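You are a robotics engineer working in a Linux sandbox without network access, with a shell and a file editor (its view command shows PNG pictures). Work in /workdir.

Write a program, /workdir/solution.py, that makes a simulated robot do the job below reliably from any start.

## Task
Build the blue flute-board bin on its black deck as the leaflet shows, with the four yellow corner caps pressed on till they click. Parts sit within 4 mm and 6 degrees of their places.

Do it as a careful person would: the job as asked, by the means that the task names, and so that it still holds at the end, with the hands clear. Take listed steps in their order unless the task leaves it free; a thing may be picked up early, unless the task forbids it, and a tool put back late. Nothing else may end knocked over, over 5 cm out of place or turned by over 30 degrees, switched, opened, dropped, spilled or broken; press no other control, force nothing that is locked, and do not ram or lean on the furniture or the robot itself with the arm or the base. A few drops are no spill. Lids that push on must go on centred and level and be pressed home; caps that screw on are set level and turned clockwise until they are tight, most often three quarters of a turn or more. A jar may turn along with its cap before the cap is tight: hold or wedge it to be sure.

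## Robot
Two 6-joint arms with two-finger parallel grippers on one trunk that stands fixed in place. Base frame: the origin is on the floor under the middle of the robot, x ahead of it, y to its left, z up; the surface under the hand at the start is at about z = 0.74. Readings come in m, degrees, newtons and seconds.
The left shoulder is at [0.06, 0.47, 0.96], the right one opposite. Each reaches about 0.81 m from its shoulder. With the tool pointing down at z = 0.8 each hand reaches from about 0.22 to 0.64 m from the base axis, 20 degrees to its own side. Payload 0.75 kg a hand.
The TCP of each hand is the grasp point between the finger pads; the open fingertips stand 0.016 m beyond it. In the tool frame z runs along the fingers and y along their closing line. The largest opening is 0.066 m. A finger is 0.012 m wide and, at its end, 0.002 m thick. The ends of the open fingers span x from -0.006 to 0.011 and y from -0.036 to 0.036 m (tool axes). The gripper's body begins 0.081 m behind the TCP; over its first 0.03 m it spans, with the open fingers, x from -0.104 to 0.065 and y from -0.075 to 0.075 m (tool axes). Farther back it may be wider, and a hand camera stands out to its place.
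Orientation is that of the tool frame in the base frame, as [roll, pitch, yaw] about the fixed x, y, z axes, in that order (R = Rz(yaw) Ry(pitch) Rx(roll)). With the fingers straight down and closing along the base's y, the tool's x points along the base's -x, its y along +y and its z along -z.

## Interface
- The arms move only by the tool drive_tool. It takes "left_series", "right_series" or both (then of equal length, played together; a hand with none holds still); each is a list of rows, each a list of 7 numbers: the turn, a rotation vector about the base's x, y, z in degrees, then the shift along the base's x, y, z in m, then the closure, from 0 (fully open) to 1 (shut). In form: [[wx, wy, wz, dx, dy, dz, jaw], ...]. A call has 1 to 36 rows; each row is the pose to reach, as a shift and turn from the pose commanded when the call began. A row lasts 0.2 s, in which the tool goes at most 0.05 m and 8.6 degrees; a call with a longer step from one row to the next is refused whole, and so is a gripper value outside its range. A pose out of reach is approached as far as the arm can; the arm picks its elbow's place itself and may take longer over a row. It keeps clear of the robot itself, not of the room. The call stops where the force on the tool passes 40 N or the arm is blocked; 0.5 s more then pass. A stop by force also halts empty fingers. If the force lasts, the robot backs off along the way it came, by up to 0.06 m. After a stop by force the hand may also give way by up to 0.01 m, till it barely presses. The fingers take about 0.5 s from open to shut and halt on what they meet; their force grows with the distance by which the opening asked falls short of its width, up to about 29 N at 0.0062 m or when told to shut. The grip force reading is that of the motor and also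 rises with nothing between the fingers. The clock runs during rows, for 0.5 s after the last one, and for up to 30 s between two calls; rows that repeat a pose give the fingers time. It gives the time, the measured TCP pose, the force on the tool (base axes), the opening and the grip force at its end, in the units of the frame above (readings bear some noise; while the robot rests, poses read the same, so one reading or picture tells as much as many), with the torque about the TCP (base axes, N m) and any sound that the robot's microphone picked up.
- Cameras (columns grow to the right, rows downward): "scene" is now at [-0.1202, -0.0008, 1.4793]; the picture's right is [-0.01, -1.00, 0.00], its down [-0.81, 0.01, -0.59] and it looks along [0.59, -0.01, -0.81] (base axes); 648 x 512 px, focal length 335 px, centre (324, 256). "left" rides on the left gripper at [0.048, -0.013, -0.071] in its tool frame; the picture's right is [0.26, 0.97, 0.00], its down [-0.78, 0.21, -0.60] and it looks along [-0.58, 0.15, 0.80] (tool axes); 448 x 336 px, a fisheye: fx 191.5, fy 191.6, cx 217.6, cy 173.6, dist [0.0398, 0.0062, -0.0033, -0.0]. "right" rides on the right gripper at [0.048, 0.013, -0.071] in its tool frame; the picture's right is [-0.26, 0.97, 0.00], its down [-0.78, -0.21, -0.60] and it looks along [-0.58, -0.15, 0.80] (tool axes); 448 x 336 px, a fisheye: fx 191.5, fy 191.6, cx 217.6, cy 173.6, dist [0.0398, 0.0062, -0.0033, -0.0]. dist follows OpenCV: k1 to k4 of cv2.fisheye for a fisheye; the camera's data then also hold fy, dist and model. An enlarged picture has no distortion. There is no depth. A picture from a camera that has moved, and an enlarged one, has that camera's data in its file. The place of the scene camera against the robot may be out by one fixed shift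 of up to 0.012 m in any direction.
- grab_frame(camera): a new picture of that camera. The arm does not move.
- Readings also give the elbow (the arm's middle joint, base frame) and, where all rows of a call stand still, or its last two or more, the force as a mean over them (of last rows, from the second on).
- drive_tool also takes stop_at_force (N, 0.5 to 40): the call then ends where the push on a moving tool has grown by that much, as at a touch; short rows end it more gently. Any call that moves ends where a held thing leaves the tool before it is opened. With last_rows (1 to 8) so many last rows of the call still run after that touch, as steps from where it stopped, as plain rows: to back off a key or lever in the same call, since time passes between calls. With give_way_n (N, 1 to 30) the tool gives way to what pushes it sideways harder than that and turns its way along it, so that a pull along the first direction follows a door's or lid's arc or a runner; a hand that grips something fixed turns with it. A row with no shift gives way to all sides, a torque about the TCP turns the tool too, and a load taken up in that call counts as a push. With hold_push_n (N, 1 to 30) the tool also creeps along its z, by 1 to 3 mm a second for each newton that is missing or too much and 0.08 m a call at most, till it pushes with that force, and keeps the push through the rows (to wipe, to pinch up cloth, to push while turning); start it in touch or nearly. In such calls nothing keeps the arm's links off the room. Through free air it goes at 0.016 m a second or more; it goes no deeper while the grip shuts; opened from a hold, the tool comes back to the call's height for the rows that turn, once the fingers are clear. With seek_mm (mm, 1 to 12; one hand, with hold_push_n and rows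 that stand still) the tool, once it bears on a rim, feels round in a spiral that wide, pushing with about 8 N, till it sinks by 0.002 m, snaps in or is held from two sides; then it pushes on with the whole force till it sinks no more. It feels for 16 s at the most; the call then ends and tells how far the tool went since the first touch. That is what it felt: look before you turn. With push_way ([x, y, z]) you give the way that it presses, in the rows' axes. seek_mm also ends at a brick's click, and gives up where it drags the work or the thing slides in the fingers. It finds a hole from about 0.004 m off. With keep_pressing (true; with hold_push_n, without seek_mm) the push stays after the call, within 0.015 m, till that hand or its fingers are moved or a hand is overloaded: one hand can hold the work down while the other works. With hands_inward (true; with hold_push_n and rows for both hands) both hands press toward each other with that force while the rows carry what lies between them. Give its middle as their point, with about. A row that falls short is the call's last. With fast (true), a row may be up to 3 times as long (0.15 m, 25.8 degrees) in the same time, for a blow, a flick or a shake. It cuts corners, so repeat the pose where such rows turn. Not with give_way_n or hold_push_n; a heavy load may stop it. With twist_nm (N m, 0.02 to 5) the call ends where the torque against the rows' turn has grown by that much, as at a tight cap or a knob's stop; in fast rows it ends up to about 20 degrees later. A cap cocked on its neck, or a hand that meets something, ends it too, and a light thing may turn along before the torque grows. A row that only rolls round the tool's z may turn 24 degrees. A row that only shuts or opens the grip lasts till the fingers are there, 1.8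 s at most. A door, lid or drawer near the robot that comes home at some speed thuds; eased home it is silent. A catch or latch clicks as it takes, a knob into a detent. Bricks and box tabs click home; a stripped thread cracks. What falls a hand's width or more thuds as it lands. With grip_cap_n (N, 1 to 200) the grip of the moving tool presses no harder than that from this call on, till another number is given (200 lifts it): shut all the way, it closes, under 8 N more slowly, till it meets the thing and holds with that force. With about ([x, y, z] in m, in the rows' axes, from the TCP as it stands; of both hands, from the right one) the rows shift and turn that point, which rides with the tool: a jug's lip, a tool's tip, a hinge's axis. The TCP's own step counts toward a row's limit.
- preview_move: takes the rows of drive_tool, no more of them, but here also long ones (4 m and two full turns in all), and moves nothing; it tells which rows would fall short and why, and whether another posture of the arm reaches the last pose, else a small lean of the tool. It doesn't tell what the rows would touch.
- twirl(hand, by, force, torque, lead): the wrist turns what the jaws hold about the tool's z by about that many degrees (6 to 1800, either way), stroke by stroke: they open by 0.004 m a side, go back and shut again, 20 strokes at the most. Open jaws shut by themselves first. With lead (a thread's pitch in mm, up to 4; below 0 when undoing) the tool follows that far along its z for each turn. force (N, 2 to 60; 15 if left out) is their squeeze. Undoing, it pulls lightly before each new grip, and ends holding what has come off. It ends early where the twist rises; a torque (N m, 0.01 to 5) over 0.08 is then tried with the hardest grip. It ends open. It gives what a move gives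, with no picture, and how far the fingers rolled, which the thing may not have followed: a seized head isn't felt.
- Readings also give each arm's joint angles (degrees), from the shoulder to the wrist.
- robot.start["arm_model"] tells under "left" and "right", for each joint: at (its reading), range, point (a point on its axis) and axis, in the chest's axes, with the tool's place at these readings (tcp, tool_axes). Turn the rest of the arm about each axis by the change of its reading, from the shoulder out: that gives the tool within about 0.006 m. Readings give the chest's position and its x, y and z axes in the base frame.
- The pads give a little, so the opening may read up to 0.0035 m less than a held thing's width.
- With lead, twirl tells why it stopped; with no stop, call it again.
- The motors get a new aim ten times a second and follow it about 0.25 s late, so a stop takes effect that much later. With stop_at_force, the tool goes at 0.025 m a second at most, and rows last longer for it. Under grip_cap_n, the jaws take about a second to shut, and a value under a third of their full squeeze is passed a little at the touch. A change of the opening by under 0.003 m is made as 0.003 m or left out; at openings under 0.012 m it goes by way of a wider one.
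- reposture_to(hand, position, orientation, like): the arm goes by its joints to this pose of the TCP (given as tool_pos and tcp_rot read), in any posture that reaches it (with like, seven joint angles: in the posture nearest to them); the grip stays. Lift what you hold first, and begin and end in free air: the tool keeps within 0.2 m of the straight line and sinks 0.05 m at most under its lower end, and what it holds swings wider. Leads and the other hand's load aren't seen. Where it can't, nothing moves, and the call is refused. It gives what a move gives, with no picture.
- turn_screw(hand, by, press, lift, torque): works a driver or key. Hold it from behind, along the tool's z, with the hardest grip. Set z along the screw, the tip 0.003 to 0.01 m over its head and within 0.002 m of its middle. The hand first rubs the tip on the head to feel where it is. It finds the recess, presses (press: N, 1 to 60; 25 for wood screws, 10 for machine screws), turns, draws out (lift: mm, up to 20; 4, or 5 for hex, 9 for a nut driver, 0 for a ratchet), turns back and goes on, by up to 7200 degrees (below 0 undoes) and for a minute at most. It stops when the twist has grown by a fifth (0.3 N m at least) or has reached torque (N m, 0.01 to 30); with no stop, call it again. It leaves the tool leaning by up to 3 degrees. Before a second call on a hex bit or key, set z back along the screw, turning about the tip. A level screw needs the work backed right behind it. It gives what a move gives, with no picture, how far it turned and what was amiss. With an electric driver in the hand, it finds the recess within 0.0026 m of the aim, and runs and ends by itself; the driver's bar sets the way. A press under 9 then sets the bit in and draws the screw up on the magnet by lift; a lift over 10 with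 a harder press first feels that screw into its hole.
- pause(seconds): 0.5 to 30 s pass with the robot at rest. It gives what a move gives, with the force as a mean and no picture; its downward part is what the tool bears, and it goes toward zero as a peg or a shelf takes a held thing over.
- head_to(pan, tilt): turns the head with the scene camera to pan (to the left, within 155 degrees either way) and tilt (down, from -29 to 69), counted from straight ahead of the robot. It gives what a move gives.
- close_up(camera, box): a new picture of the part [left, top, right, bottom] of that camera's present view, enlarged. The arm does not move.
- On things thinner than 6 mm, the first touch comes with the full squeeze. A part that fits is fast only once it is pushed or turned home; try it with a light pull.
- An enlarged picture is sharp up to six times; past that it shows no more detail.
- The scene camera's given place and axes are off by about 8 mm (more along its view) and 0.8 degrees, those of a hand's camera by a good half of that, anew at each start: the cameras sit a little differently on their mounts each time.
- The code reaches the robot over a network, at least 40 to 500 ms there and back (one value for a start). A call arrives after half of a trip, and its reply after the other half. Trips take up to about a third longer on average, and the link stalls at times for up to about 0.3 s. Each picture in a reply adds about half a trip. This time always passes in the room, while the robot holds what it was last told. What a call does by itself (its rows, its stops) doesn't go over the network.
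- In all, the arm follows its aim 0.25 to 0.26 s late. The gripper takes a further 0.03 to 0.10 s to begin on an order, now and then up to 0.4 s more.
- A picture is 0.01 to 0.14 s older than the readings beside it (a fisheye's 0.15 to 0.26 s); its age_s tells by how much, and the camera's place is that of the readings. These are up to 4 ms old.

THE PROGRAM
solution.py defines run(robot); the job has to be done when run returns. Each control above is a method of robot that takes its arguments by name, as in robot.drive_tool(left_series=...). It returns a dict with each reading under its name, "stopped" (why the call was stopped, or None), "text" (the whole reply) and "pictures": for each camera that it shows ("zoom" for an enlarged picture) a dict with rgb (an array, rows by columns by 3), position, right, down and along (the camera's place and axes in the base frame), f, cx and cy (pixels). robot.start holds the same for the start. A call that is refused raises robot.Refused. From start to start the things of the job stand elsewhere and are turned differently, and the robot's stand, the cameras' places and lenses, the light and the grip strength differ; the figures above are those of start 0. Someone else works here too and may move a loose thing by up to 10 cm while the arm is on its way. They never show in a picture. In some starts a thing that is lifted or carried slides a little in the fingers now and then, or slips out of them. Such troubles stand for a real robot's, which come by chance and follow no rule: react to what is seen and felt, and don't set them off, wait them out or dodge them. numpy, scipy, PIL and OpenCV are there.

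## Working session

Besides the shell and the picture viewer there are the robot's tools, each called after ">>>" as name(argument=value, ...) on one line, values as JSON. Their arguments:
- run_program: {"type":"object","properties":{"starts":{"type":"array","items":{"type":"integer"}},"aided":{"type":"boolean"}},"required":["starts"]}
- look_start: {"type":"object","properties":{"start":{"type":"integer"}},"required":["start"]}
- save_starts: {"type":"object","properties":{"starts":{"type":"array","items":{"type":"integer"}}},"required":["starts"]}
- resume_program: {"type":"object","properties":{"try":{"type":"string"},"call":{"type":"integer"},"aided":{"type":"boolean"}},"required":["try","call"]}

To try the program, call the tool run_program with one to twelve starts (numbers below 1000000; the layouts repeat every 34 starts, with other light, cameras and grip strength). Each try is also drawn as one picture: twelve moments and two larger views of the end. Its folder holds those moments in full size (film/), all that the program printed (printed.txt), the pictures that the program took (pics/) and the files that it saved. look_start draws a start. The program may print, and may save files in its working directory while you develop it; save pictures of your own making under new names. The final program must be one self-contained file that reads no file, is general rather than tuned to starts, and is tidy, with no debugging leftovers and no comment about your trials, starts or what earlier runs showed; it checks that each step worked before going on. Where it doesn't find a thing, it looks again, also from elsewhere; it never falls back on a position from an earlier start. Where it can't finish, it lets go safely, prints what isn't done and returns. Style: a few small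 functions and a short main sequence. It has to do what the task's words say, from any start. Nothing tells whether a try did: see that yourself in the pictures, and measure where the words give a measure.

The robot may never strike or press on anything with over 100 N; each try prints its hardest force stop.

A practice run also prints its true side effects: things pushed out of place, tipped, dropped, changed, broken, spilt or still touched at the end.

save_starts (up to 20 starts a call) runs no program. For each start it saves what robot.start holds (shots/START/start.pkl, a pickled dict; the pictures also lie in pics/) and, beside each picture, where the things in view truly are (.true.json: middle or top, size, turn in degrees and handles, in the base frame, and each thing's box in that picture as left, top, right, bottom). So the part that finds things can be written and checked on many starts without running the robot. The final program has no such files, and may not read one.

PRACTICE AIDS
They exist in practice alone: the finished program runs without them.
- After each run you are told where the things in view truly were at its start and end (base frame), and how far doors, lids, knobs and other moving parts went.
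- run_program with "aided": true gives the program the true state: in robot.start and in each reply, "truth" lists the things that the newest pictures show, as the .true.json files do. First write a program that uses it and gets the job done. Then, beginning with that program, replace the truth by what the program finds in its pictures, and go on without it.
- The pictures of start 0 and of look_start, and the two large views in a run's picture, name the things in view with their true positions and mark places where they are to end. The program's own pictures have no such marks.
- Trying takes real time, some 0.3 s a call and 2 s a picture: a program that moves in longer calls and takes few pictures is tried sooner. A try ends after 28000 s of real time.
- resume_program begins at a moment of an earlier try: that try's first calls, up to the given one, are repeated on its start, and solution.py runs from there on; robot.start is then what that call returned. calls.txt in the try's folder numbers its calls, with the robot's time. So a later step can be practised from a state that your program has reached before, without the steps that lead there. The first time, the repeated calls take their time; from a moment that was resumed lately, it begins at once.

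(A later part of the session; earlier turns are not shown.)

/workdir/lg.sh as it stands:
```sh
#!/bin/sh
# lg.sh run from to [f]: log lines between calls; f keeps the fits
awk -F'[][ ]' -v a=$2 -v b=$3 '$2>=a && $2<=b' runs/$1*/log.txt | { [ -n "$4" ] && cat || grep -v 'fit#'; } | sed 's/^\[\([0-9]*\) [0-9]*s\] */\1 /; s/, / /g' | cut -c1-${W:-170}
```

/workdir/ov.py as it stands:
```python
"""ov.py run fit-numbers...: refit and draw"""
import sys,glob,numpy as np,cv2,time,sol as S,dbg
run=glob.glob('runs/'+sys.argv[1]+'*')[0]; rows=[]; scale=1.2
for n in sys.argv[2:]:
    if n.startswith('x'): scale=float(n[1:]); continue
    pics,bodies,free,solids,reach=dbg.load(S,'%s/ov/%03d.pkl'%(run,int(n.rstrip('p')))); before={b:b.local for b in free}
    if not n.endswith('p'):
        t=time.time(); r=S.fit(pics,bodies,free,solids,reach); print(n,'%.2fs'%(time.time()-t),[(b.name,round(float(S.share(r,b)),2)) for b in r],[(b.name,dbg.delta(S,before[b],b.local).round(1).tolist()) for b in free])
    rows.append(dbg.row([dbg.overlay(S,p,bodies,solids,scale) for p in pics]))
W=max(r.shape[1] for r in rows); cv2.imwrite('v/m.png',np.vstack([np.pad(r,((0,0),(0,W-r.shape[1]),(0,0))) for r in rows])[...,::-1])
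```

>>> run_program(starts=[47,8,52,45,5,12], aided=true)

```text
start 47: the program ran to its end; ended at 682 s after 685 calls; force stops 1, the hardest at 40 N; side effects: none; picture: runs/039_start47/film.png
truly, at the start (base frame, m): bin deck middle [0.336, 0.119, 0.754], turned -176.0 degrees; grooved corner post middle [0.569, 0.025, 0.806], turned -81.0 degrees; grooved corner post middle [0.578, -0.029, 0.806], turned 9.0 degrees; grooved corner post middle [0.587, -0.083, 0.806], turned -81.0 degrees; grooved corner post middle [0.596, -0.138, 0.806], turned 9.0 degrees; long bin wall middle [0.496, 0.415, 0.791], turned -81.0 degrees; edge channel middle [0.298, -0.013, 0.748], turned 179.0 degrees; long bin wall middle [0.546, 0.423, 0.791], turned -81.0 degrees; edge channel middle [0.444, -0.244, 0.748], turned -150.0 degrees; short bin wall middle [0.348, 0.391, 0.793], turned -81.0 degrees; short bin wall middle [0.398, 0.399, 0.793], turned -81.0 degrees; short bin wall middle [0.447, 0.407, 0.793], turned -81.0 degrees; corner cap middle [0.325, -0.179, 0.748], turned 148.0 degrees; corner cap middle [0.579, 0.108, 0.748], turned 114.0 degrees; corner cap middle [0.66, -0.235, 0.748], turned -162.0 degrees; corner cap middle [0.423, -0.082, 0.748], turned -167.0 degrees
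truly, at the end (base frame, m): bin deck middle [0.359, 0.146, 0.754], turned -20.0 degrees; grooved corner post middle [0.428, 0.046, 0.806], turned 70.0 degrees; grooved corner post middle [0.289, 0.246, 0.806], turned -110.0 degrees; grooved corner post middle [0.241, 0.115, 0.806], turned -20.0 degrees; grooved corner post middle [0.476, 0.177, 0.806], turned 160.0 degrees; long bin wall middle [0.334, 0.08, 0.811], turned -20.0 degrees; edge channel middle [0.298, -0.013, 0.748], turned 179.0 degrees; long bin wall middle [0.383, 0.212, 0.811], turned -20.0 degrees; edge channel middle [0.444, -0.244, 0.748], turned -150.0 degrees; short bin wall middle [0.349, 0.39, 0.793], turned -80.0 degrees; short bin wall middle [0.452, 0.111, 0.813], turned -110.0 degrees; short bin wall middle [0.226, 0.199, 0.759], turned 142.0 degrees; corner cap middle [0.325, -0.179, 0.748], turned 148.0 degrees; corner cap middle [0.579, 0.108, 0.748], turned 114.0 degrees; corner cap middle [0.66, -0.235, 0.748], turned -162.0 degrees; corner cap middle [0.423, -0.082, 0.748], turned -167.0 degrees
Trouble: the short wall is not where it was
Trouble: no short wall can be taken
Trouble: no short wall can be taken
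Trouble: no short wall can be taken
Trouble: no short wall can be taken
Trouble: no short wall can be taken
Not finished. Still to be set: 1 short wall, 1 divider, 2 channel, 4 cap

start 8: the program ran to its end; ended at 1278 s after 1117 calls; force stops 0; side effects: none; picture: runs/039_start8/film.png
truly, at the start (base frame, m): bin deck middle [0.365, 0.175, 0.754], turned 169.0 degrees; grooved corner post middle [0.47, -0.171, 0.806], turned -118.0 degrees; grooved corner post middle [0.443, -0.219, 0.806], turned -28.0 degrees; grooved corner post middle [0.417, -0.268, 0.806], turned -118.0 degrees; grooved corner post middle [0.391, -0.316, 0.806], turned -28.0 degrees; long bin wall middle [0.5, 0.397, 0.791], turned -102.0 degrees; edge channel middle [0.262, -0.231, 0.748], turned -90.0 degrees; long bin wall middle [0.549, 0.387, 0.791], turned -102.0 degrees; edge channel middle [0.5, -0.101, 0.748], turned -174.0 degrees; short bin wall middle [0.353, 0.429, 0.793], turned -102.0 degrees; short bin wall middle [0.402, 0.418, 0.793], turned -102.0 degrees; short bin wall middle [0.451, 0.408, 0.793], turned -102.0 degrees; corner cap middle [0.725, -0.267, 0.748], turned -138.0 degrees; corner cap middle [0.407, 0.016, 0.748], turned 164.0 degrees; corner cap middle [0.633, -0.127, 0.748], turned 83.0 degrees; corner cap middle [0.489, 0.019, 0.748], turned -162.0 degrees
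truly, at the end (base frame, m): bin deck middle [0.374, 0.019, 0.754], turned 71.0 degrees; grooved corner post middle [0.275, -0.053, 0.806], turned -19.0 degrees; grooved corner post middle [0.339, 0.136, 0.806], turned -109.0 degrees; grooved corner post middle [0.472, 0.092, 0.806], turned 161.0 degrees; grooved corner post middle [0.408, -0.098, 0.806], turned 71.0 degrees; long bin wall middle [0.307, 0.041, 0.811], turned -109.0 degrees; edge channel middle [0.307, 0.04, 0.85], turned -109.0 degrees; long bin wall middle [0.44, -0.003, 0.811], turned 71.0 degrees; edge channel middle [0.44, -0.004, 0.85], turned -109.0 degrees; short bin wall middle [0.373, 0.019, 0.791], turned 161.0 degrees; short bin wall middle [0.341, -0.076, 0.813], turned -19.0 degrees; short bin wall middle [0.405, 0.114, 0.813], turned 162.0 degrees; corner cap middle [0.339, 0.136, 0.866], turned -118.0 degrees; corner cap middle [0.408, -0.098, 0.866], turned 160.0 degrees; corner cap middle [0.275, -0.053, 0.866], turned 156.0 degrees; corner cap middle [0.472, 0.092, 0.866], turned -83.0 degrees
The bin is built.

start 52: the program ran to its end; ended at 1648 s after 1338 calls; force stops 0; side effects: none; picture: runs/039_start52/film.png
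truly, at the start (base frame, m): bin deck middle [0.523, 0.089, 0.754], turned -22.0 degrees; grooved corner post middle [0.557, -0.078, 0.806], turned -88.0 degrees; grooved corner post middle [0.558, -0.133, 0.806], turned 2.0 degrees; grooved corner post middle [0.56, -0.188, 0.806], turned -88.0 degrees; grooved corner post middle [0.562, -0.243, 0.806], turned 2.0 degrees; long bin wall middle [0.516, 0.368, 0.791], turned -74.0 degrees; edge channel middle [0.351, -0.25, 0.748], turned 66.0 degrees; long bin wall middle [0.565, 0.382, 0.791], turned -74.0 degrees; edge channel middle [0.435, -0.33, 0.748], turned 85.0 degrees; short bin wall middle [0.372, 0.327, 0.793], turned -74.0 degrees; short bin wall middle [0.42, 0.341, 0.793], turned -74.0 degrees; short bin wall middle [0.468, 0.355, 0.793], turned -74.0 degrees; corner cap middle [0.471, -0.11, 0.748], turned 105.0 degrees; corner cap middle [0.478, -0.164, 0.748], turned -9.0 degrees; corner cap middle [0.658, -0.166, 0.748], turned -176.0 degrees; corner cap middle [0.54, -0.343, 0.748], turned 88.0 degrees
truly, at the end (base frame, m): bin deck middle [0.403, 0.047, 0.754], turned 90.0 degrees; grooved corner post middle [0.333, -0.053, 0.806], turned 0.0 degrees; grooved corner post middle [0.473, -0.053, 0.806], turned 90.0 degrees; grooved corner post middle [0.334, 0.147, 0.806], turned -90.0 degrees; grooved corner post middle [0.474, 0.147, 0.806], turned -180.0 degrees; long bin wall middle [0.473, 0.046, 0.811], turned -90.0 degrees; edge channel middle [0.333, 0.047, 0.85], turned 90.0 degrees; long bin wall middle [0.333, 0.047, 0.811], turned -90.0 degrees; edge channel middle [0.474, 0.046, 0.85], turned 90.0 degrees; short bin wall middle [0.403, 0.047, 0.791], turned 0.0 degrees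; short bin wall middle [0.403, -0.053, 0.813], turned 0.0 degrees; short bin wall middle [0.404, 0.147, 0.813], turned 0.0 degrees; corner cap middle [0.474, 0.147, 0.866], turned 57.0 degrees; corner cap middle [0.473, -0.053, 0.866], turned 48.0 degrees; corner cap middle [0.334, 0.147, 0.866], turned -120.0 degrees; corner cap middle [0.333, -0.053, 0.866], turned -163.0 degrees
Trouble: the divider does not enter its seat
Trouble: the channel stands off its seat
The bin is built.

start 45: the program ran to its end; ended at 698 s after 653 calls; force stops 0; side effects: none; picture: runs/039_start45/film.png
truly, at the start (base frame, m): bin deck middle [0.354, 0.073, 0.754], turned 22.0 degrees; grooved corner post middle [0.506, -0.119, 0.806], turned -71.0 degrees; grooved corner post middle [0.524, -0.171, 0.806], turned 19.0 degrees; grooved corner post middle [0.542, -0.223, 0.806], turned -71.0 degrees; grooved corner post middle [0.56, -0.275, 0.806], turned 19.0 degrees; long bin wall middle [0.498, 0.334, 0.791], turned -93.0 degrees; edge channel middle [0.271, -0.225, 0.748], turned 57.0 degrees; long bin wall middle [0.548, 0.332, 0.791], turned -93.0 degrees; edge channel middle [0.307, -0.392, 0.748], turned 42.0 degrees; short bin wall middle [0.348, 0.342, 0.793], turned -93.0 degrees; short bin wall middle [0.398, 0.34, 0.793], turned -93.0 degrees; short bin wall middle [0.448, 0.337, 0.793], turned -93.0 degrees; corner cap middle [0.526, -0.005, 0.748], turned 107.0 degrees; corner cap middle [0.361, -0.197, 0.748], turned 162.0 degrees; corner cap middle [0.394, -0.116, 0.748], turned -162.0 degrees; corner cap middle [0.586, -0.404, 0.748], turned -27.0 degrees
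truly, at the end (base frame, m): bin deck middle [0.362, 0.089, 0.754], turned -86.0 degrees; grooved corner post middle [0.286, 0.184, 0.806], turned -86.0 degrees; grooved corner post middle [0.298, -0.015, 0.806], turned 4.0 degrees; grooved corner post middle [0.425, 0.193, 0.806], turned -176.0 degrees; grooved corner post middle [0.438, -0.006, 0.806], turned 93.0 degrees; long bin wall middle [0.432, 0.094, 0.811], turned -87.0 degrees; edge channel middle [0.271, -0.225, 0.748], turned 57.0 degrees; long bin wall middle [0.292, 0.085, 0.811], turned -86.0 degrees; edge channel middle [0.307, -0.392, 0.748], turned 42.0 degrees; short bin wall middle [0.348, 0.343, 0.793], turned -93.0 degrees; short bin wall middle [0.545, 0.623, 0.742], turned 62.0 degrees; short bin wall middle [0.355, 0.189, 0.813], turned 4.0 degrees; corner cap middle [0.361, -0.197, 0.748], turned 162.0 degrees; corner cap middle [0.394, -0.116, 0.748], turned -162.0 degrees; corner cap middle [0.586, -0.404, 0.748], turned -27.0 degrees; wall rack middle [0.448, 0.337, 0.751], turned -93.0 degrees
Trouble: the short wall is not between the fingers
Trouble: the short wall is not where it was
Trouble: the short wall is not where it was
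Trouble: the short wall is not where it was
Trouble: the short wall is not where it was
Trouble: the short wall is not where it was
Not finished. Still to be set: 1 short wall, 1 divider, 2 channel, 4 cap

start 5: the program ran to its end; ended at 1120 s after 1086 calls; force stops 0; side effects: none; picture: runs/039_start5/film.png
truly, at the start (base frame, m): bin deck middle [0.436, 0.137, 0.754], turned -9.0 degrees; grooved corner post middle [0.677, -0.114, 0.806], turned -96.0 degrees; grooved corner post middle [0.672, -0.169, 0.806], turned -6.0 degrees; grooved corner post middle [0.666, -0.224, 0.806], turned -96.0 degrees; grooved corner post middle [0.66, -0.278, 0.806], turned -6.0 degrees; long bin wall middle [0.653, 0.391, 0.791], turned -81.0 degrees; edge channel middle [0.51, -0.147, 0.748], turned -92.0 degrees; long bin wall middle [0.702, 0.399, 0.791], turned -81.0 degrees; edge channel middle [0.368, -0.151, 0.748], turned 65.0 degrees; short bin wall middle [0.504, 0.369, 0.793], turned -81.0 degrees; short bin wall middle [0.554, 0.376, 0.793], turned -81.0 degrees; short bin wall middle [0.603, 0.384, 0.793], turned -81.0 degrees; corner cap middle [0.454, -0.032, 0.748], turned -44.0 degrees; corner cap middle [0.46, -0.15, 0.748], turned -8.0 degrees; corner cap middle [0.45, -0.365, 0.748], turned -80.0 degrees; corner cap middle [0.644, 0.13, 0.748], turned 80.0 degrees
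truly, at the end (base frame, m): bin deck middle [0.431, 0.053, 0.754], turned -89.0 degrees; grooved corner post middle [0.5, 0.154, 0.806], turned -179.0 degrees; grooved corner post middle [0.502, -0.046, 0.806], turned 91.0 degrees; grooved corner post middle [0.359, 0.153, 0.806], turned -89.0 degrees; grooved corner post middle [0.362, -0.047, 0.806], turned 1.0 degrees; long bin wall middle [0.501, 0.055, 0.811], turned -89.0 degrees; edge channel middle [0.361, 0.054, 0.85], turned 91.0 degrees; long bin wall middle [0.361, 0.054, 0.811], turned -89.0 degrees; edge channel middle [0.501, 0.055, 0.85], turned 91.0 degrees; short bin wall middle [0.432, 0.053, 0.791], turned -179.0 degrees; short bin wall middle [0.429, 0.154, 0.813], turned -180.0 degrees; short bin wall middle [0.432, -0.047, 0.813], turned -179.0 degrees; corner cap middle [0.5, 0.154, 0.866], turned -163.0 degrees; corner cap middle [0.359, 0.153, 0.866], turned -108.0 degrees; corner cap middle [0.362, -0.047, 0.866], turned 176.0 degrees; corner cap middle [0.502, -0.046, 0.866], turned 58.0 degrees
The bin is built.

start 12: the program ran to its end; ended at 1329 s after 1236 calls; force stops 0; side effects: none; picture: runs/039_start12/film.png
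truly, at the start (base frame, m): bin deck middle [0.554, 0.081, 0.754], turned 177.0 degrees; grooved corner post middle [0.642, -0.092, 0.806], turned -74.0 degrees; grooved corner post middle [0.657, -0.145, 0.806], turned 16.0 degrees; grooved corner post middle [0.672, -0.198, 0.806], turned -74.0 degrees; grooved corner post middle [0.687, -0.251, 0.806], turned 16.0 degrees; long bin wall middle [0.496, 0.319, 0.791], turned -93.0 degrees; edge channel middle [0.412, -0.233, 0.748], turned -101.0 degrees; long bin wall middle [0.546, 0.317, 0.791], turned -93.0 degrees; edge channel middle [0.394, -0.092, 0.748], turned 6.0 degrees; short bin wall middle [0.347, 0.326, 0.793], turned -93.0 degrees; short bin wall middle [0.396, 0.324, 0.793], turned -93.0 degrees; short bin wall middle [0.446, 0.322, 0.793], turned -93.0 degrees; corner cap middle [0.327, -0.037, 0.748], turned -105.0 degrees; corner cap middle [0.39, 0.115, 0.748], turned -139.0 degrees; corner cap middle [0.397, 0.045, 0.748], turned -25.0 degrees; corner cap middle [0.515, -0.344, 0.748], turned 91.0 degrees
truly, at the end (base frame, m): bin deck middle [0.479, 0.028, 0.754], turned -42.0 degrees; grooved corner post middle [0.505, -0.091, 0.806], turned 48.0 degrees; grooved corner post middle [0.357, 0.044, 0.806], turned -42.0 degrees; grooved corner post middle [0.6, 0.012, 0.806], turned 138.0 degrees; grooved corner post middle [0.452, 0.147, 0.806], turned -132.0 degrees; long bin wall middle [0.432, -0.024, 0.811], turned 138.0 degrees; edge channel middle [0.432, -0.024, 0.85], turned 138.0 degrees; long bin wall middle [0.525, 0.08, 0.811], turned 138.0 degrees; edge channel middle [0.525, 0.08, 0.85], turned -42.0 degrees; short bin wall middle [0.479, 0.029, 0.791], turned -132.0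 degrees; short bin wall middle [0.405, 0.096, 0.813], turned -132.0 degrees; short bin wall middle [0.552, -0.039, 0.813], turned -132.0 degrees; corner cap middle [0.357, 0.044, 0.866], turned -117.0 degrees; corner cap middle [0.6, 0.012, 0.866], turned 113.0 degrees; corner cap middle [0.452, 0.147, 0.866], turned -98.0 degrees; corner cap middle [0.505, -0.091, 0.866], turned 74.0 degrees
The bin is built.
```

```bash
cd /workdir; W=230 ./lg.sh 039_start47 560 690 f | grep -v 'ra=.*ra=' | cut -c1-230 | head -60; W=230 ./lg.sh 039_start45 480 660 | head -50
```

```text
560 fit#276 0.6s wa=0.55 de=0.74 wa=0.78 wa=0.33 po=0.53 po=0.72 po=0.67 po=0.64 | hand[-1.1 -0.5 -0.1 -0.1 0.2 -0.0] grip[1.4 1.5 -0.5 -0.2 -2.4 0.3] post[-0.1 -0.1 0.0 0.1 -0.9 0.0]
560 fit#277 0.7s wa=0.57 de=0.75 wa=0.77 wa=0.49 po=0.47 po=0.72 po=0.61 po=0.59 | hand[-2.0 -0.1 -0.1 -0.0 0.5 -0.0] grip[3.4 1.6 -0.1 -0.1 -2.0 0.2] post[0.0 -0.0 0.0 0.2 0.7 -0.0]
560 fit#278 1.1s wa=0.57 de=0.74 wa=0.77 wa=0.48 po=0.53 po=0.73 po=0.60 po=0.60 | hand[-2.2 -0.1 -0.1 -0.0 0.6 -0.0] grip[-4.0 1.5 0.9 -0.1 -2.1 0.2] post[0.0 -0.0 0.0 0.2 0.7 -0.0]
560 offset [2.2 2.2 85.8 1.1 -7.8 -1.3] grip [6.5 -0.4 -12.6] lean [-0.7 0.5] Fz 9.0
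565 fit#279 0.5s wa=0.57 de=0.73 wa=0.89 wa=0.78 po=0.51 po=0.83 po=0.75 po=0.47 | hand[0.6 0.4 -0.2 0.7 -0.5 0.1] grip[-0.2 1.6 1.2 -0.3 0.8 -0.1]
565 fit#280 0.9s wa=0.57 de=0.73 wa=0.88 wa=0.78 po=0.53 po=0.82 po=0.75 po=0.50 | hand[0.7 0.5 -0.3 0.7 -0.6 0.1] grip[-0.3 1.6 1.4 -0.3 1.0 -0.2]
565 fit#281 0.9s wa=0.57 de=0.73 wa=0.88 wa=0.79 po=0.49 po=0.83 po=0.74 po=0.50 | hand[0.7 0.5 -0.3 0.8 -0.6 0.1] grip[-0.3 1.6 1.5 -0.3 1.1 -0.2]
565 offset [-1.2 0.6 92.1 -0.7 0.3 0.2] grip [6.0 0.7 -11.8] lean [-0.0 0.1] Fz 4.8
569 fit#282 0.4s wa=0.59 de=0.70 wa=0.30 wa=0.81 po=0.55 po=0.43 po=0.74 po=0.37 | grip[0.4 1.5 -0.3 -0.1 -5.5 -0.3] deck[0.5 1.7 -0.0 -0.0 -0.0 0.7] post[0.1 -0.1 0.0 0.8 0.7 0.0]
569 fit#283 0.6s wa=0.57 de=0.70 wa=0.29 wa=0.84 po=0.58 po=0.76 po=0.72 po=0.37 | hand[-0.7 -0.2 0.0 -0.0 0.2 0.1] grip[-1.6 1.5 -0.4 -0.1 -6.5 -0.1] deck[0.5 1.7 -0.0 -0.1 -0.0 0.6] post[-0.0 -0.1 -0.0 1.5 0.7 -0.0]
569 fit#284 0.7s wa=0.57 de=0.70 wa=0.29 wa=0.82 po=0.57 po=0.75 po=0.72 po=0.35 | hand[-0.7 -0.3 0.1 -0.0 0.2 0.1] grip[-1.5 1.4 -0.5 -0.1 -6.6 -0.0] deck[0.5 1.7 -0.0 -0.1 -0.0 0.6] post[-0.0 -0.1 -0.1 1.5 0.7 -0.0]
569 offset [1.1 2.0 85.8 0.0 -5.0 -0.4] grip [6.5 0.6 -17.3] lean [0.8 0.6] Fz 11.1
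574 fit#285 0.5s wa=0.57 de=0.70 wa=0.27 wa=0.83 po=0.62 po=0.83 po=0.72 po=0.60 | grip[1.9 1.5 -0.8 0.0 -3.2 0.1] post[0.0 -0.0 -0.0 1.1 0.5 -0.0]
574 fit#286 0.7s wa=0.55 de=0.70 wa=0.28 wa=0.84 po=0.65 po=0.81 po=0.72 po=0.60 | grip[1.8 1.5 -0.9 0.0 -3.6 0.2] post[0.0 -0.0 -0.0 1.1 0.5 -0.0]
574 fit#287 0.6s wa=0.57 de=0.70 wa=0.29 wa=0.83 po=0.67 po=0.82 po=0.72 po=0.60 | grip[2.7 1.4 -1.3 0.1 -4.7 0.4] post[0.0 -0.0 -0.0 1.1 0.6 -0.0]
574 offset [0.2 3.1 82.6 0.1 -8.6 -1.0] grip [8.5 0.3 -20.4] lean [1.1 0.4] Fz 9.5
579 fit#288 0.4s wa=0.59 de=0.76 wa=0.80 wa=0.77 po=0.49 po=0.82 po=0.65 po=0.53 | grip[-0.2 1.4 0.0 -0.2 -1.0 -0.3]
579 fit#289 0.7s wa=0.59 de=0.75 wa=0.79 wa=0.77 po=0.49 po=0.82 po=0.63 po=0.53 | grip[-1.2 1.4 0.1 -0.2 -1.2 -0.2]
579 fit#290 0.8s wa=0.59 de=0.75 wa=0.78 wa=0.75 po=0.47 po=0.82 po=0.64 po=0.53 | grip[-0.5 1.4 0.1 -0.2 -1.1 -0.2]
579 offset [5.0 -0.9 93.6 -0.4 -1.2 0.2] grip [8.3 0.3 -21.4] lean [-0.1 0.1] Fz 5.3
584 fit#291 0.6s wa=0.58 de=0.76 wa=0.84 wa=0.80 po=0.45 po=0.79 po=0.66 po=0.57 | grip[1.5 1.3 -0.8 -0.4 -1.1 -0.4]
584 fit#292 0.9s wa=0.58 de=0.76 wa=0.84 wa=0.81 po=0.45 po=0.81 po=0.63 po=0.59 | grip[-2.8 1.3 -0.2 -0.4 -1.6 -0.3]
584 fit#293 1.0s wa=0.59 de=0.77 wa=0.83 wa=0.80 po=0.45 po=0.81 po=0.65 po=0.59 | grip[-1.3 1.3 -0.6 -0.4 -1.7 -0.3]
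584 offset [-0.7 -0.7 93.9 0.1 -1.1 0.1] grip [10.0 0.1 -22.5] lean [-0.1 0.1] Fz 5.1
588 fit#294 0.4s wa=0.53 de=0.72 wa=0.23 wa=0.86 po=0.51 po=0.59 po=0.75 po=0.19 | grip[-1.4 1.7 1.7 0.0 0.6 -0.3] deck[0.7 1.4 -0.0 -0.1 0.0 0.7] post[0.0 -0.0 -0.0 1.1 0.6 0.0]
588 fit#295 0.6s wa=0.54 de=0.72 wa=0.23 wa=0.86 po=0.51 po=0.57 po=0.75 po=0.19 | grip[-1.4 1.7 1.9 0.0 0.6 -0.4] deck[0.7 1.4 -0.0 -0.1 0.0 0.7] post[0.0 -0.1 -0.0 1.1 0.7 0.0]
588 fit#296 0.6s wa=0.55 de=0.72 wa=0.24 wa=0.86 po=0.51 po=0.57 po=0.75 po=0.19 | grip[-1.3 1.7 2.0 0.0 0.6 -0.4] deck[0.8 1.4 -0.0 -0.1 0.0 0.7] post[0.0 -0.1 -0.0 1.1 0.7 0.0]
588 offset [-5.0 2.3 83.6 -0.1 0.5 -0.7] grip [8.0 1.1 -22.0] lean [1.1 0.3] Fz 10.4
589 says ['stopped in row 18 (left hand): the force on the tool passed its limit at 40 N (the readings are from after the stop); the commanded pose is now the me']
591 press 10 sank -2.1 F [-2.3 1.6 14.0] opening 0.0
594 fit#297 0.6s wa=0.08 de=0.79 wa=0.16 wa=0.84 po=0.35 po=0.76 po=0.83 po=0.64 | hand[-5.4 -0.9 1.4 -0.3 2.6 0.2] grip[-0.7 0.3 -1.2 -0.2 -0.2 0.1] deck[6.2 10.9 -0.0 -0.0 0.0 5.8] post[-0.0 -0.1 -0.1 1.0 -0.4 -0.0]
594 fit#298 0.5s wa=0.12 de=0.80 wa=0.19 wa=0.85 po=0.36 po=0.77 po=0.87 po=0.56 | hand[-5.6 -1.6 1.3 -0.7 2.7 0.2] grip[-2.3 0.4 -4.2 0.1 0.0 0.1] deck[6.2 10.9 0.0 -0.1 0.0 5.8] post[-0.0 -0.1 -0.1 1.0 -0.3 -0.0]
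594 fit#299 0.5s wa=0.11 de=0.80 wa=0.21 wa=0.84 po=0.36 po=0.76 po=0.87 po=0.59 | hand[-5.6 -1.8 1.4 -0.7 2.7 0.2] grip[-0.6 0.1 -13.1 0.2 -4.4 -0.1] deck[6.2 10.9 0.0 -0.1 0.0 5.8] post[-0.0 -0.1 -0.1 1.0 -0.4 -0.0] post[-0.0 -0
594 TROUBLE the short wall is not where it was
600 SURVEY
603 fit#300 0.9s ra=0.95 di=0.78 wa=0.81 wa=0.85 wa=0.75 de=0.63 st=0.91 po=0.90 po=0.87 po=0.87 po=0.82 ca=0.58 ca=0.68 ca=0.71 ca=0.72 ch=0.81 ch=0.89 | 
603 DIFFERS ['short wall(226,199,142) e[123.0 192.0 34.0] a-42 tilt85']
603 TAKE left short wall (403,397,-80) lean 10 head -80 tilt 0 cost 0.9
607 fit#301 0.2s ra=0.78 di=0.74 wa=0.70 wa=0.00 wa=0.43 de=0.57 st=0.57 po=0.63 po=0.00 po=0.00 po=0.36 ca=0.39 ca=0.21 ca=0.00 ca=0.00 ch=0.25 ch=0.00 | hand[1.4 -3.1 -1.1 -1.7 1.0 -0.2]
607 fit#302 0.2s ra=0.78 di=0.74 wa=0.70 wa=0.00 wa=0.46 de=0.57 st=0.60 po=0.61 po=0.00 po=0.00 po=0.32 ca=0.39 ca=0.14 ca=0.00 ca=0.00 ch=0.25 ch=0.00 | 
607 fit#303 0.2s ra=0.77 di=0.74 wa=0.71 wa=0.00 wa=0.43 de=0.57 st=0.57 po=0.61 po=0.00 po=0.00 po=0.36 ca=0.39 ca=0.21 ca=0.00 ca=0.00 ch=0.25 ch=0.00 | hand[-2.1 4.1 0.2 -1.7 -0.0 4.1]
607 fit#304 0.2s ra=0.77 di=0.74 wa=0.71 wa=0.00 wa=0.46 de=0.57 st=0.57 po=0.61 po=0.00 po=0.00 po=0.36 ca=0.39 ca=0.21 ca=0.00 ca=0.00 ch=0.25 ch=0.00 | 
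610 fit#305 1.2s wa=0.85 ra=0.88 di=0.94 wa=0.84 po=0.61 po=0.89 | 
614 fit#306 0.6s wa=0.86 ra=0.87 di=0.91 wa=0.76 po=0.60 po=0.89 | 
619 fit#307 0.5s wa=0.87 ra=0.84 di=0.91 wa=0.82 po=0.79 po=0.89 | 
625 fit#308 0.1s wa=0.85 | hand[-0.7 -0.0 0.2 0.0 -0.1 -0.1]
625 INSERT short wall (-100,0,90) joints [-37 52 59 -11 67 74]
629 fit#309 0.2s ra=0.00 di=0.00 wa=0.39 wa=0.82 de=0.60 st=0.70 po=0.44 po=0.53 po=0.00 po=0.62 ca=0.39 ca=0.00 ca=0.00 ca=0.00 ch=0.00 ch=0.59 | hand[2.0 3.6 -1.4 -0.1 -0.6 -0.2]
629 fit#310 0.2s ra=0.00 di=0.00 wa=0.36 wa=0.80 de=0.60 st=0.72 po=0.42 po=0.53 po=0.00 po=0.70 ca=0.35 ca=0.00 ca=0.00 ca=0.00 ch=0.00 ch=0.59 | 
629 fit#311 0.2s ra=0.00 di=0.00 wa=0.36 wa=0.82 de=0.60 st=0.70 po=0.44 po=0.53 po=0.00 po=0.69 ca=0.42 ca=0.00 ca=0.00 ca=0.00 ch=0.00 ch=0.59 | hand[-1.5 7.4 -1.7 -1.5 -0.6 3.9]
629 fit#312 0.2s ra=0.00 di=0.00 wa=0.35 wa=0.79 de=0.61 st=0.72 po=0.40 po=0.53 po=0.00 po=0.70 ca=0.39 ca=0.00 ca=0.00 ca=0.00 ch=0.00 ch=0.59 | 
632 fit#313 0.9s wa=0.87 de=0.76 wa=0.77 wa=0.86 po=0.86 po=0.58 po=0.00 po=0.89 | grip[-0.2 0.2 2.1 0.2 -0.0 -0.6]
632 offset [1.1 4.5 123.3 -0.3 -0.4 0.7] grip [-0.2 1.5 0.0] lean [-0.2 0.1] Fz -5.1
637 fit#314 0.4s wa=0.84 de=0.72 wa=0.82 wa=0.91 po=0.82 po=0.60 po=0.63 po=0.88 | hand[0.6 0.3 1.5 0.2 -0.1 0.0]
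637 offset [-1.1 -1.6 90.8 -0.3 -0.0 -0.3] grip [-0.1 0.9 0.1] lean [-0.2 0.1] Fz 5.0
642 fit#315 0.8s wa=0.79 de=0.73 wa=0.79 wa=0.92 po=0.84 po=0.62 po=0.63 po=0.88 | 
642 offset [-0.1 0.0 91.7 -0.1 0.0 0.3] grip [-0.1 0.7 0.0] lean [-0.2 0.1] Fz 4.5
646 fit#316 0.4s wa=0.82 de=0.72 wa=0.82 wa=0.92 po=0.85 po=0.60 po=0.66 po=0.88 | 
646 offset [-0.2 -0.4 81.8 -0.0 -0.0 -0.1] grip [-0.1 0.6 -0.0] lean [-0.2 0.0] Fz 5.6
649 press 10 sank 4.3 F [2.2 -2.1 11.0] opening 1.2
497 INSERT short wall (-100,0,90) joints [-46 34 92 4 56 -49]
504 offset [-7.6 -5.9 124.1 0.7 -0.3 -0.9] grip [-0.3 -0.1 0.0] lean [0.3 -0.0] Fz -3.8
509 offset [1.1 0.1 94.8 0.0 -0.1 0.6] grip [-0.3 0.0 0.0] lean [0.3 0.1] Fz 4.6
514 offset [-0.4 0.1 94.6 0.3 0.1 -0.1] grip [-0.3 -0.0 0.1] lean [0.3 0.1] Fz 5.2
518 offset [0.1 0.4 82.7 -0.1 -0.1 0.2] grip [-0.3 -0.1 0.0] lean [0.3 0.4] Fz 4.6
521 press 10 sank 4.6 F [0.3 0.9 5.4] opening 1.0
524 offset [-0.6 -1.0 0.9 -1.6 -0.4 0.1] grip [-0.4 -1.1 0.2] lean [-0.2 1.3] Fz 5.8
529 seated [-0.3 -0.8 0.9 -0.4 -0.4 0.0]
532 SURVEY
535 TAKE left short wall (386,346,-94) lean 30 head -94 tilt 0 cost 2.5
563 INSERT short wall (100,0,90) joints [-70 57 56 33 64 -83]
570 offset [-28.9 -4.5 114.6 0.2 1.9 -3.7] grip [-6.1 1.6 -0.5] lean [0.0 0.1] Fz -3.7
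575 offset [2.7 0.6 95.8 -0.8 0.3 0.8] grip [-6.0 3.0 -0.1] lean [0.2 0.0] Fz 1.2
580 offset [-0.6 -0.8 99.8 -0.0 0.2 -0.7] grip [-5.7 2.7 0.5] lean [0.3 -0.3] Fz 9.3
585 offset [-1.6 -1.3 93.6 -0.3 2.3 -1.2] grip [-3.5 4.4 2.8] lean [-0.2 0.2] Fz 9.3
590 TROUBLE the short wall is not where it was
594 SURVEY
597 DIFFERS ['short wall(251,403,-22) e[-3.0 -7.0 -16.0] a3 tilt36']
597 INSERT short wall (100,0,90) joints [-69 56 57 39 63 -89]
603 TROUBLE the short wall is not where it was
606 SURVEY
609 DIFFERS ['short wall(252,405,-21) e[-4.0 -9.0 -15.0] a2 tilt36']
609 INSERT short wall (100,0,90) joints [-68 56 57 39 63 -89]
615 TROUBLE the short wall is not where it was
618 SURVEY
621 DIFFERS ['short wall(252,404,-21) e[-4.0 -8.0 -16.0] a2 tilt36']
621 INSERT short wall (100,0,90) joints [-68 56 56 39 63 -89]
627 TROUBLE the short wall is not where it was
630 SURVEY
633 DIFFERS ['short wall(251,404,-21) e[-4.0 -8.0 -16.0] a2 tilt36']
633 INSERT short wall (100,0,90) joints [-68 56 57 39 63 -89]
639 TROUBLE the short wall is not where it was
640 LAY short wall (580,600,60)
650 SURVEY
653 DIFFERS ['short wall(545,623,62) e[-31.0 -58.0 43.0] a7 tilt90']
```

```bash
cd /workdir && W=230 ./lg.sh 039_start47 490 560 | head -40;  W=230 ./lg.sh 039_start45 535 590 f | grep -v 'ra=.*de=.*st=' | head -50
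```

```text
505 INSERT short wall (100,0,90) joints [-43 22 111 -13 43 81]
512 offset [-0.2 5.5 123.3 0.1 -0.3 0.5] grip [-1.2 0.4 0.1] lean [-0.0 -0.0] Fz -3.1
517 offset [0.5 -1.3 93.8 -0.2 -0.3 0.1] grip [0.3 -0.2 -0.2] lean [0.0 0.0] Fz 4.8
522 offset [-0.4 2.3 95.1 1.8 0.1 0.1] grip [0.3 0.1 -0.1] lean [0.0 0.0] Fz 4.2
527 offset [0.6 2.0 93.8 1.1 -0.4 0.0] grip [0.4 0.3 -0.2] lean [0.0 -0.1] Fz 5.5
532 offset [1.0 3.2 95.0 1.7 -1.0 -0.1] grip [1.0 -0.1 -1.2] lean [0.0 -0.0] Fz 5.6
537 offset [-1.0 -0.2 92.7 -0.1 -0.2 0.1] grip [2.9 -0.2 -1.2] lean [0.0 -0.1] Fz 4.6
541 offset [2.5 2.6 89.0 0.3 -3.6 -1.4] grip [2.9 -0.6 -4.5] lean [1.4 0.4] Fz 13.5
546 offset [4.0 0.6 94.9 0.1 -1.3 -0.3] grip [3.0 -0.3 -5.5] lean [-0.2 0.1] Fz 5.6
551 offset [-0.7 0.2 93.9 -0.1 0.1 0.0] grip [3.4 -0.4 -5.7] lean [-0.3 0.1] Fz 5.2
555 offset [1.5 1.8 87.5 0.6 -4.8 -1.0] grip [5.0 -0.2 -10.2] lean [-0.0 0.5] Fz 14.6
560 offset [2.2 2.2 85.8 1.1 -7.8 -1.3] grip [6.5 -0.4 -12.6] lean [-0.7 0.5] Fz 9.0
535 TAKE left short wall (386,346,-94) lean 30 head -94 tilt 0 cost 2.5
542 fit#263 1.6s wa=0.83 ra=0.88 di=0.95 wa=0.88 wa=0.68 po=0.80 po=0.74 | 
547 fit#264 1.3s wa=0.93 ra=0.85 di=0.83 wa=0.84 wa=0.71 po=0.86 po=0.81 | hand[1.9 1.0 0.1 -0.3 0.5 -0.6]
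554 fit#265 0.5s wa=0.90 ra=0.80 di=0.83 wa=0.86 wa=0.74 po=0.87 po=0.87 | hand[1.3 0.6 -0.2 -0.1 0.5 -0.2]
563 fit#266 0.2s wa=0.71 | hand[2.1 -0.5 -1.6 0.8 0.1 0.5] grip[-5.6 -0.6 0.4 1.1 -0.8 -0.7]
563 INSERT short wall (100,0,90) joints [-70 57 56 33 64 -83]
570 fit#271 0.7s wa=0.57 de=0.77 wa=0.41 wa=0.75 wa=0.84 po=0.48 po=0.63 po=0.66 po=0.68 | hand[-0.7 -0.6 -0.9 -0.0 -0.0 -0.1] grip[-0.5 -0.3 1.2 1.7 0.3 -1.2]
570 fit#272 0.9s wa=0.57 de=0.77 wa=0.39 wa=0.75 wa=0.85 po=0.48 po=0.61 po=0.66 po=0.70 | hand[-0.7 -0.7 -0.9 -0.0 -0.0 -0.1] grip[-0.5 -0.2 1.3 1.7 0.3 -1.2]
570 fit#273 0.9s wa=0.57 de=0.77 wa=0.39 wa=0.76 wa=0.85 po=0.48 po=0.60 po=0.66 po=0.69 | hand[-0.7 -0.7 -0.9 -0.0 -0.0 -0.1] grip[-0.5 -0.2 1.4 1.7 0.3 -1.2]
570 offset [-28.9 -4.5 114.6 0.2 1.9 -3.7] grip [-6.1 1.6 -0.5] lean [0.0 0.1] Fz -3.7
575 fit#274 0.4s wa=0.62 de=0.78 wa=0.35 wa=0.71 wa=0.90 po=0.00 po=0.76 po=0.58 po=0.78 | hand[-0.9 1.1 1.5 -0.2 0.1 -0.1] grip[0.1 0.3 1.5 2.1 0.4 -1.8]
575 offset [2.7 0.6 95.8 -0.8 0.3 0.8] grip [-6.0 3.0 -0.1] lean [0.2 0.0] Fz 1.2
580 fit#275 0.5s wa=0.60 de=0.78 wa=0.39 wa=0.71 wa=0.87 po=0.00 po=0.73 po=0.62 po=0.73 | grip[0.3 0.2 -0.3 2.2 0.6 -1.2]
580 fit#276 1.0s wa=0.56 de=0.78 wa=0.40 wa=0.64 wa=0.87 po=0.00 po=0.73 po=0.63 po=0.72 | grip[3.2 -0.2 4.4 1.7 -0.4 -0.8]
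580 fit#277 0.6s wa=0.60 de=0.79 wa=0.37 wa=0.71 wa=0.87 po=0.00 po=0.73 po=0.62 po=0.73 | grip[0.3 0.2 -0.4 2.2 0.6 -1.2]
580 offset [-0.6 -0.8 99.8 -0.0 0.2 -0.7] grip [-5.7 2.7 0.5] lean [0.3 -0.3] Fz 9.3
585 fit#278 0.6s wa=0.52 de=0.69 wa=0.28 wa=0.57 wa=0.72 po=0.00 po=0.72 po=0.62 po=0.73 | hand[-0.3 0.4 1.1 0.1 0.2 0.1] grip[2.2 -0.2 1.7 2.8 2.3 -0.0]
585 fit#279 0.6s wa=0.27 de=0.68 wa=0.32 wa=0.57 wa=0.71 po=0.00 po=0.68 po=0.60 po=0.56 | hand[-0.3 0.5 1.1 0.1 0.2 0.0] grip[0.1 0.8 -0.7 0.5 -1.1 0.6]
585 fit#280 0.8s wa=0.26 de=0.68 wa=0.27 wa=0.62 wa=0.68 po=0.00 po=0.67 po=0.58 po=0.54 | hand[-0.5 0.4 1.2 0.1 0.2 0.0] grip[-1.9 0.5 -6.8 -0.0 -1.7 0.5]
585 offset [-1.6 -1.3 93.6 -0.3 2.3 -1.2] grip [-3.5 4.4 2.8] lean [-0.2 0.2] Fz 9.3
590 fit#281 0.5s wa=0.23 de=0.76 wa=0.41 wa=0.49 wa=0.94 po=0.00 po=0.70 po=0.57 po=0.54 | hand[1.1 0.5 0.5 -0.1 -0.1 0.1] grip[1.4 0.3 -1.6 0.4 -2.3 0.3]
590 fit#282 0.6s wa=0.26 de=0.75 wa=0.30 wa=0.40 wa=0.94 po=0.00 po=0.66 po=0.56 po=0.53 | hand[1.3 1.3 0.5 0.1 -0.2 0.0] grip[3.7 0.6 5.2 0.5 -2.3 0.5]
590 fit#283 0.6s wa=0.26 de=0.76 wa=0.40 wa=0.55 wa=0.94 po=0.00 po=0.69 po=0.57 po=0.50 | hand[1.3 0.6 0.7 -0.1 -0.2 0.0] grip[-3.2 0.2 -10.9 0.1 -2.8 0.4]
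590 TROUBLE the short wall is not where it was
```

```bash
cd /workdir && W=200 ./lg.sh 039_start47 470 541 f | grep -v 'ra=.*de=.*st=' | head -40; W=200 ./lg.sh 039_start45 420 497 | head; python3 ov.py 039_start45 x0.9 265 266 271
```

```text
470 fit#232 0.6s wa=0.91 de=0.82 wa=0.71 po=0.00 po=0.84 po=0.91 po=0.82 | hand[-0.3 -0.8 0.1 0.1 0.3 0.0]
470 offset [-0.3 0.3 -0.2 0.2 -0.1 -0.1] grip [0.0 0.4 -0.4] lean [0.3 0.1] Fz 4.1
475 fit#233 0.6s wa=0.88 de=0.81 wa=0.82 po=0.29 po=0.90 po=0.85 po=0.70 | 
475 seated [0.1 0.4 -0.1 -0.1 -0.2 -0.1]
478 SURVEY
481 TAKE left short wall (452,405,-80) lean 10 head -80 tilt 0 cost 0.0
488 fit#239 0.8s wa=0.76 ra=0.86 di=0.94 wa=0.96 wa=0.83 po=0.45 po=0.92 | hand[-0.3 -0.4 0.7 0.0 0.1 0.1]
492 fit#240 0.7s wa=0.83 ra=0.84 di=0.94 wa=0.95 wa=0.83 po=0.61 po=0.91 | 
496 fit#241 0.5s wa=0.81 ra=0.82 di=0.92 wa=0.91 wa=0.79 po=0.74 po=0.91 | 
505 fit#242 0.2s wa=0.89 | grip[0.0 0.0 -0.7 2.8 0.0 -0.4]
505 INSERT short wall (100,0,90) joints [-43 22 111 -13 43 81]
512 fit#247 1.1s wa=0.59 de=0.83 wa=0.80 wa=0.65 po=0.85 po=0.80 po=0.82 po=0.66 | hand[0.3 -0.6 1.1 -0.0 -0.0 -0.0] grip[0.3 0.7 1.0 1.4 0.0 -0.6]
512 fit#248 1.4s wa=0.79 de=0.83 wa=0.80 wa=0.65 po=0.83 po=0.82 po=0.84 po=0.65 | hand[0.3 -0.6 1.1 -0.0 -0.0 -0.0] grip[-1.2 0.3 1.1 3.2 0.1 -1.0]
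512 offset [-0.2 5.5 123.3 0.1 -0.3 0.5] grip [-1.2 0.4 0.1] lean [-0.0 -0.0] Fz -3.1
517 fit#249 0.5s wa=0.50 de=0.80 wa=0.68 wa=0.72 po=0.81 po=0.76 po=0.78 po=0.67 | grip[1.5 1.0 -0.2 0.4 -0.3 -0.6]
517 fit#250 0.9s wa=0.50 de=0.80 wa=0.68 wa=0.71 po=0.81 po=0.77 po=0.78 po=0.66 | grip[1.5 1.0 -0.2 0.4 -0.3 -0.6]
517 fit#251 0.7s wa=0.76 de=0.81 wa=0.68 wa=0.73 po=0.82 po=0.83 po=0.82 po=0.67 | grip[1.4 0.2 -0.6 3.3 -0.3 -1.1]
517 offset [0.5 -1.3 93.8 -0.2 -0.3 0.1] grip [0.3 -0.2 -0.2] lean [0.0 0.0] Fz 4.8
522 fit#252 0.5s wa=0.54 de=0.81 wa=0.68 wa=0.71 po=0.79 po=0.74 po=0.81 po=0.68 | grip[0.1 0.7 0.3 1.6 0.0 -0.9]
522 fit#253 0.7s wa=0.45 de=0.80 wa=0.69 wa=0.71 po=0.78 po=0.71 po=0.75 po=0.65 | grip[0.2 0.8 -0.7 0.3 -1.9 -0.2]
522 fit#254 0.7s wa=0.45 de=0.80 wa=0.69 wa=0.72 po=0.78 po=0.71 po=0.75 po=0.66 | grip[0.2 0.8 -0.7 0.3 -1.9 -0.2]
522 offset [-0.4 2.3 95.1 1.8 0.1 0.1] grip [0.3 0.1 -0.1] lean [0.0 0.0] Fz 4.2
527 fit#255 0.9s wa=0.49 de=0.74 wa=0.74 wa=0.66 po=0.70 po=0.74 po=0.75 po=0.58 | grip[0.0 1.1 0.2 0.4 -0.1 -0.7]
527 fit#256 0.9s wa=0.46 de=0.75 wa=0.76 wa=0.57 po=0.73 po=0.75 po=0.77 po=0.59 | grip[2.4 0.8 -1.3 0.5 -1.9 -0.3]
527 fit#257 0.8s wa=0.54 de=0.75 wa=0.76 wa=0.58 po=0.72 po=0.73 po=0.70 po=0.56 | grip[2.3 1.2 -1.5 -1.2 -2.8 0.2]
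527 offset [0.6 2.0 93.8 1.1 -0.4 0.0] grip [0.4 0.3 -0.2] lean [0.0 -0.1] Fz 5.5
532 fit#258 0.5s wa=0.56 de=0.74 wa=0.70 wa=0.69 po=0.67 po=0.71 po=0.75 po=0.66 | grip[0.6 1.5 -0.4 -1.0 -0.9 -0.3]
532 fit#259 1.2s wa=0.54 de=0.73 wa=0.72 wa=0.61 po=0.68 po=0.69 po=0.75 po=0.66 | grip[1.5 1.3 -1.3 -1.0 -2.1 0.0]
532 fit#260 0.7s wa=0.57 de=0.73 wa=0.72 wa=0.60 po=0.67 po=0.70 po=0.74 po=0.66 | grip[2.2 1.3 -1.4 -1.0 -2.4 0.1]
532 offset [1.0 3.2 95.0 1.7 -1.0 -0.1] grip [1.0 -0.1 -1.2] lean [0.0 -0.0] Fz 5.6
537 fit#261 0.4s wa=0.54 de=0.74 wa=0.77 wa=0.59 po=0.63 po=0.67 po=0.70 po=0.54 | grip[1.9 1.5 -0.2 -0.8 -0.1 -0.2]
537 fit#262 0.6s wa=0.55 de=0.74 wa=0.76 wa=0.70 po=0.62 po=0.67 po=0.68 po=0.57 | grip[-0.1 1.6 0.7 -0.8 0.7 -0.4]
537 fit#263 0.6s wa=0.57 de=0.73 wa=0.76 wa=0.72 po=0.62 po=0.68 po=0.68 po=0.59 | grip[-0.6 1.6 1.0 -0.8 0.8 -0.5]
537 offset [-1.0 -0.2 92.7 -0.1 -0.2 0.1] grip [2.9 -0.2 -1.2] lean [0.0 -0.1] Fz 4.6
541 fit#264 0.7s wa=0.53 de=0.71 wa=0.26 wa=0.69 po=0.63 po=0.67 po=0.71 po=0.51 | grip[0.0 1.8 -0.4 -0.3 -3.2 0.5] post[-0.0 -0.1 -0.1 1.5 0.5 -0.0]
541 fit#265 1.3s wa=0.52 de=0.70 wa=0.26 wa=0.65 po=0.63 po=0.68 po=0.72 po=0.51 | grip[2.7 1.8 -0.9 -0.3 -3.9 0.7] post[-0.0 -0.1 -0.1 1.5 0.6 -0.0]
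541 fit#266 0.9s wa=0.49 de=0.70 wa=0.27 wa=0.65 po=0.63 po=0.61 po=0.74 po=0.52 | grip[5.0 1.8 -1.1 -0.3 -3.9 0.7] post[-0.0 -0.0 -0.1 1.4 0.6 -0.0]
541 offset [2.5 2.6 89.0 0.3 -3.6 -1.4] grip [2.9 -0.6 -4.5] lean [1.4 0.4] Fz 13.5
421 offset [-0.1 -0.1 81.9 0.1 0.0 -0.0] grip [1.4 0.0 -0.6] lean [0.1 0.6] Fz 5.1
424 press 10 sank 3.1 F [0.9 -1.2 12.0] opening 2.9
427 offset [-1.0 -0.4 0.2 -0.3 -0.0 0.1] grip [1.3 -0.5 -0.8] lean [0.1 0.7] Fz 10.0
432 seated [0.1 -0.2 0.4 0.2 0.2 0.1]
435 SURVEY
438 TAKE left short wall (437,343,-94) lean 10 head -93 tilt 0 cost 0.1
461 TROUBLE the short wall is not between the fingers
466 SURVEY
469 TAKE left short wall (437,343,-94) lean 0 head -94 tilt 0 cost 0.7
497 INSERT short wall (-100,0,90) joints [-46 34 92 4 56 -49]
265 0.51s [('short wall', 0.9), ('rack', 0.8), ('divider', 0.83), ('short wall', 0.86), ('long wall', 0.74), ('post', 0.87), ('post', 0.87)] [('left hand', [1.3, 0.6, -0.2, -0.1, 0.5, -0.2]), ('grip', [-0.0, 0.0, 0.0, 0.0, 0.0, 0.0]), ('short wall', [-0.1, 0.1, 0.1, 0.0, 0.1, 0.1]), ('rack', [-0.1, 0.1, -0.2, 0.0, 0.0, -0.0]), ('divider', [-0.1, 0.1, 0.0, 0.0, 0.0, 0.1]), ('post', [-0.0, 0.0, 0.0, -0.1, -0.1, 0.0]), ('post', [0.0, 0.0, 0.2, -0.0, -0.0, 0.1])]
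266 0.13s [('short wall', 0.71)] [('left hand', [2.1, -0.5, -1.6, 0.8, 0.1, 0.5]), ('grip', [-5.6, -0.6, 0.4, 1.1, -0.8, -0.7])]
271 0.59s [('short wall', 0.57), ('deck', 0.77), ('short wall', 0.41), ('long wall', 0.75), ('long wall', 0.84), ('post', 0.48), ('post', 0.63), ('post', 0.66), ('post', 0.68)] [('left hand', [-0.7, -0.6, -0.9, -0.0, -0.0, -0.1]), ('grip', [-0.5, -0.3, 1.2, 1.7, 0.3, -1.2]), ('deck', [0.1, 0.0, -0.1, -0.0, -0.0, 0.0]), ('post', [-0.0, 0.0, 0.0, -0.0, -0.0, 0.0]), ('post', [0.0, -0.1, 0.1, 0.0, 0.0, -0.1]), ('post', [-0.0, 0.0, 0.0, -0.0, -0.1, 0.0]), ('post', [0.0, 0.0, -0.0, -0.0, 0.1, 0.0])]
```

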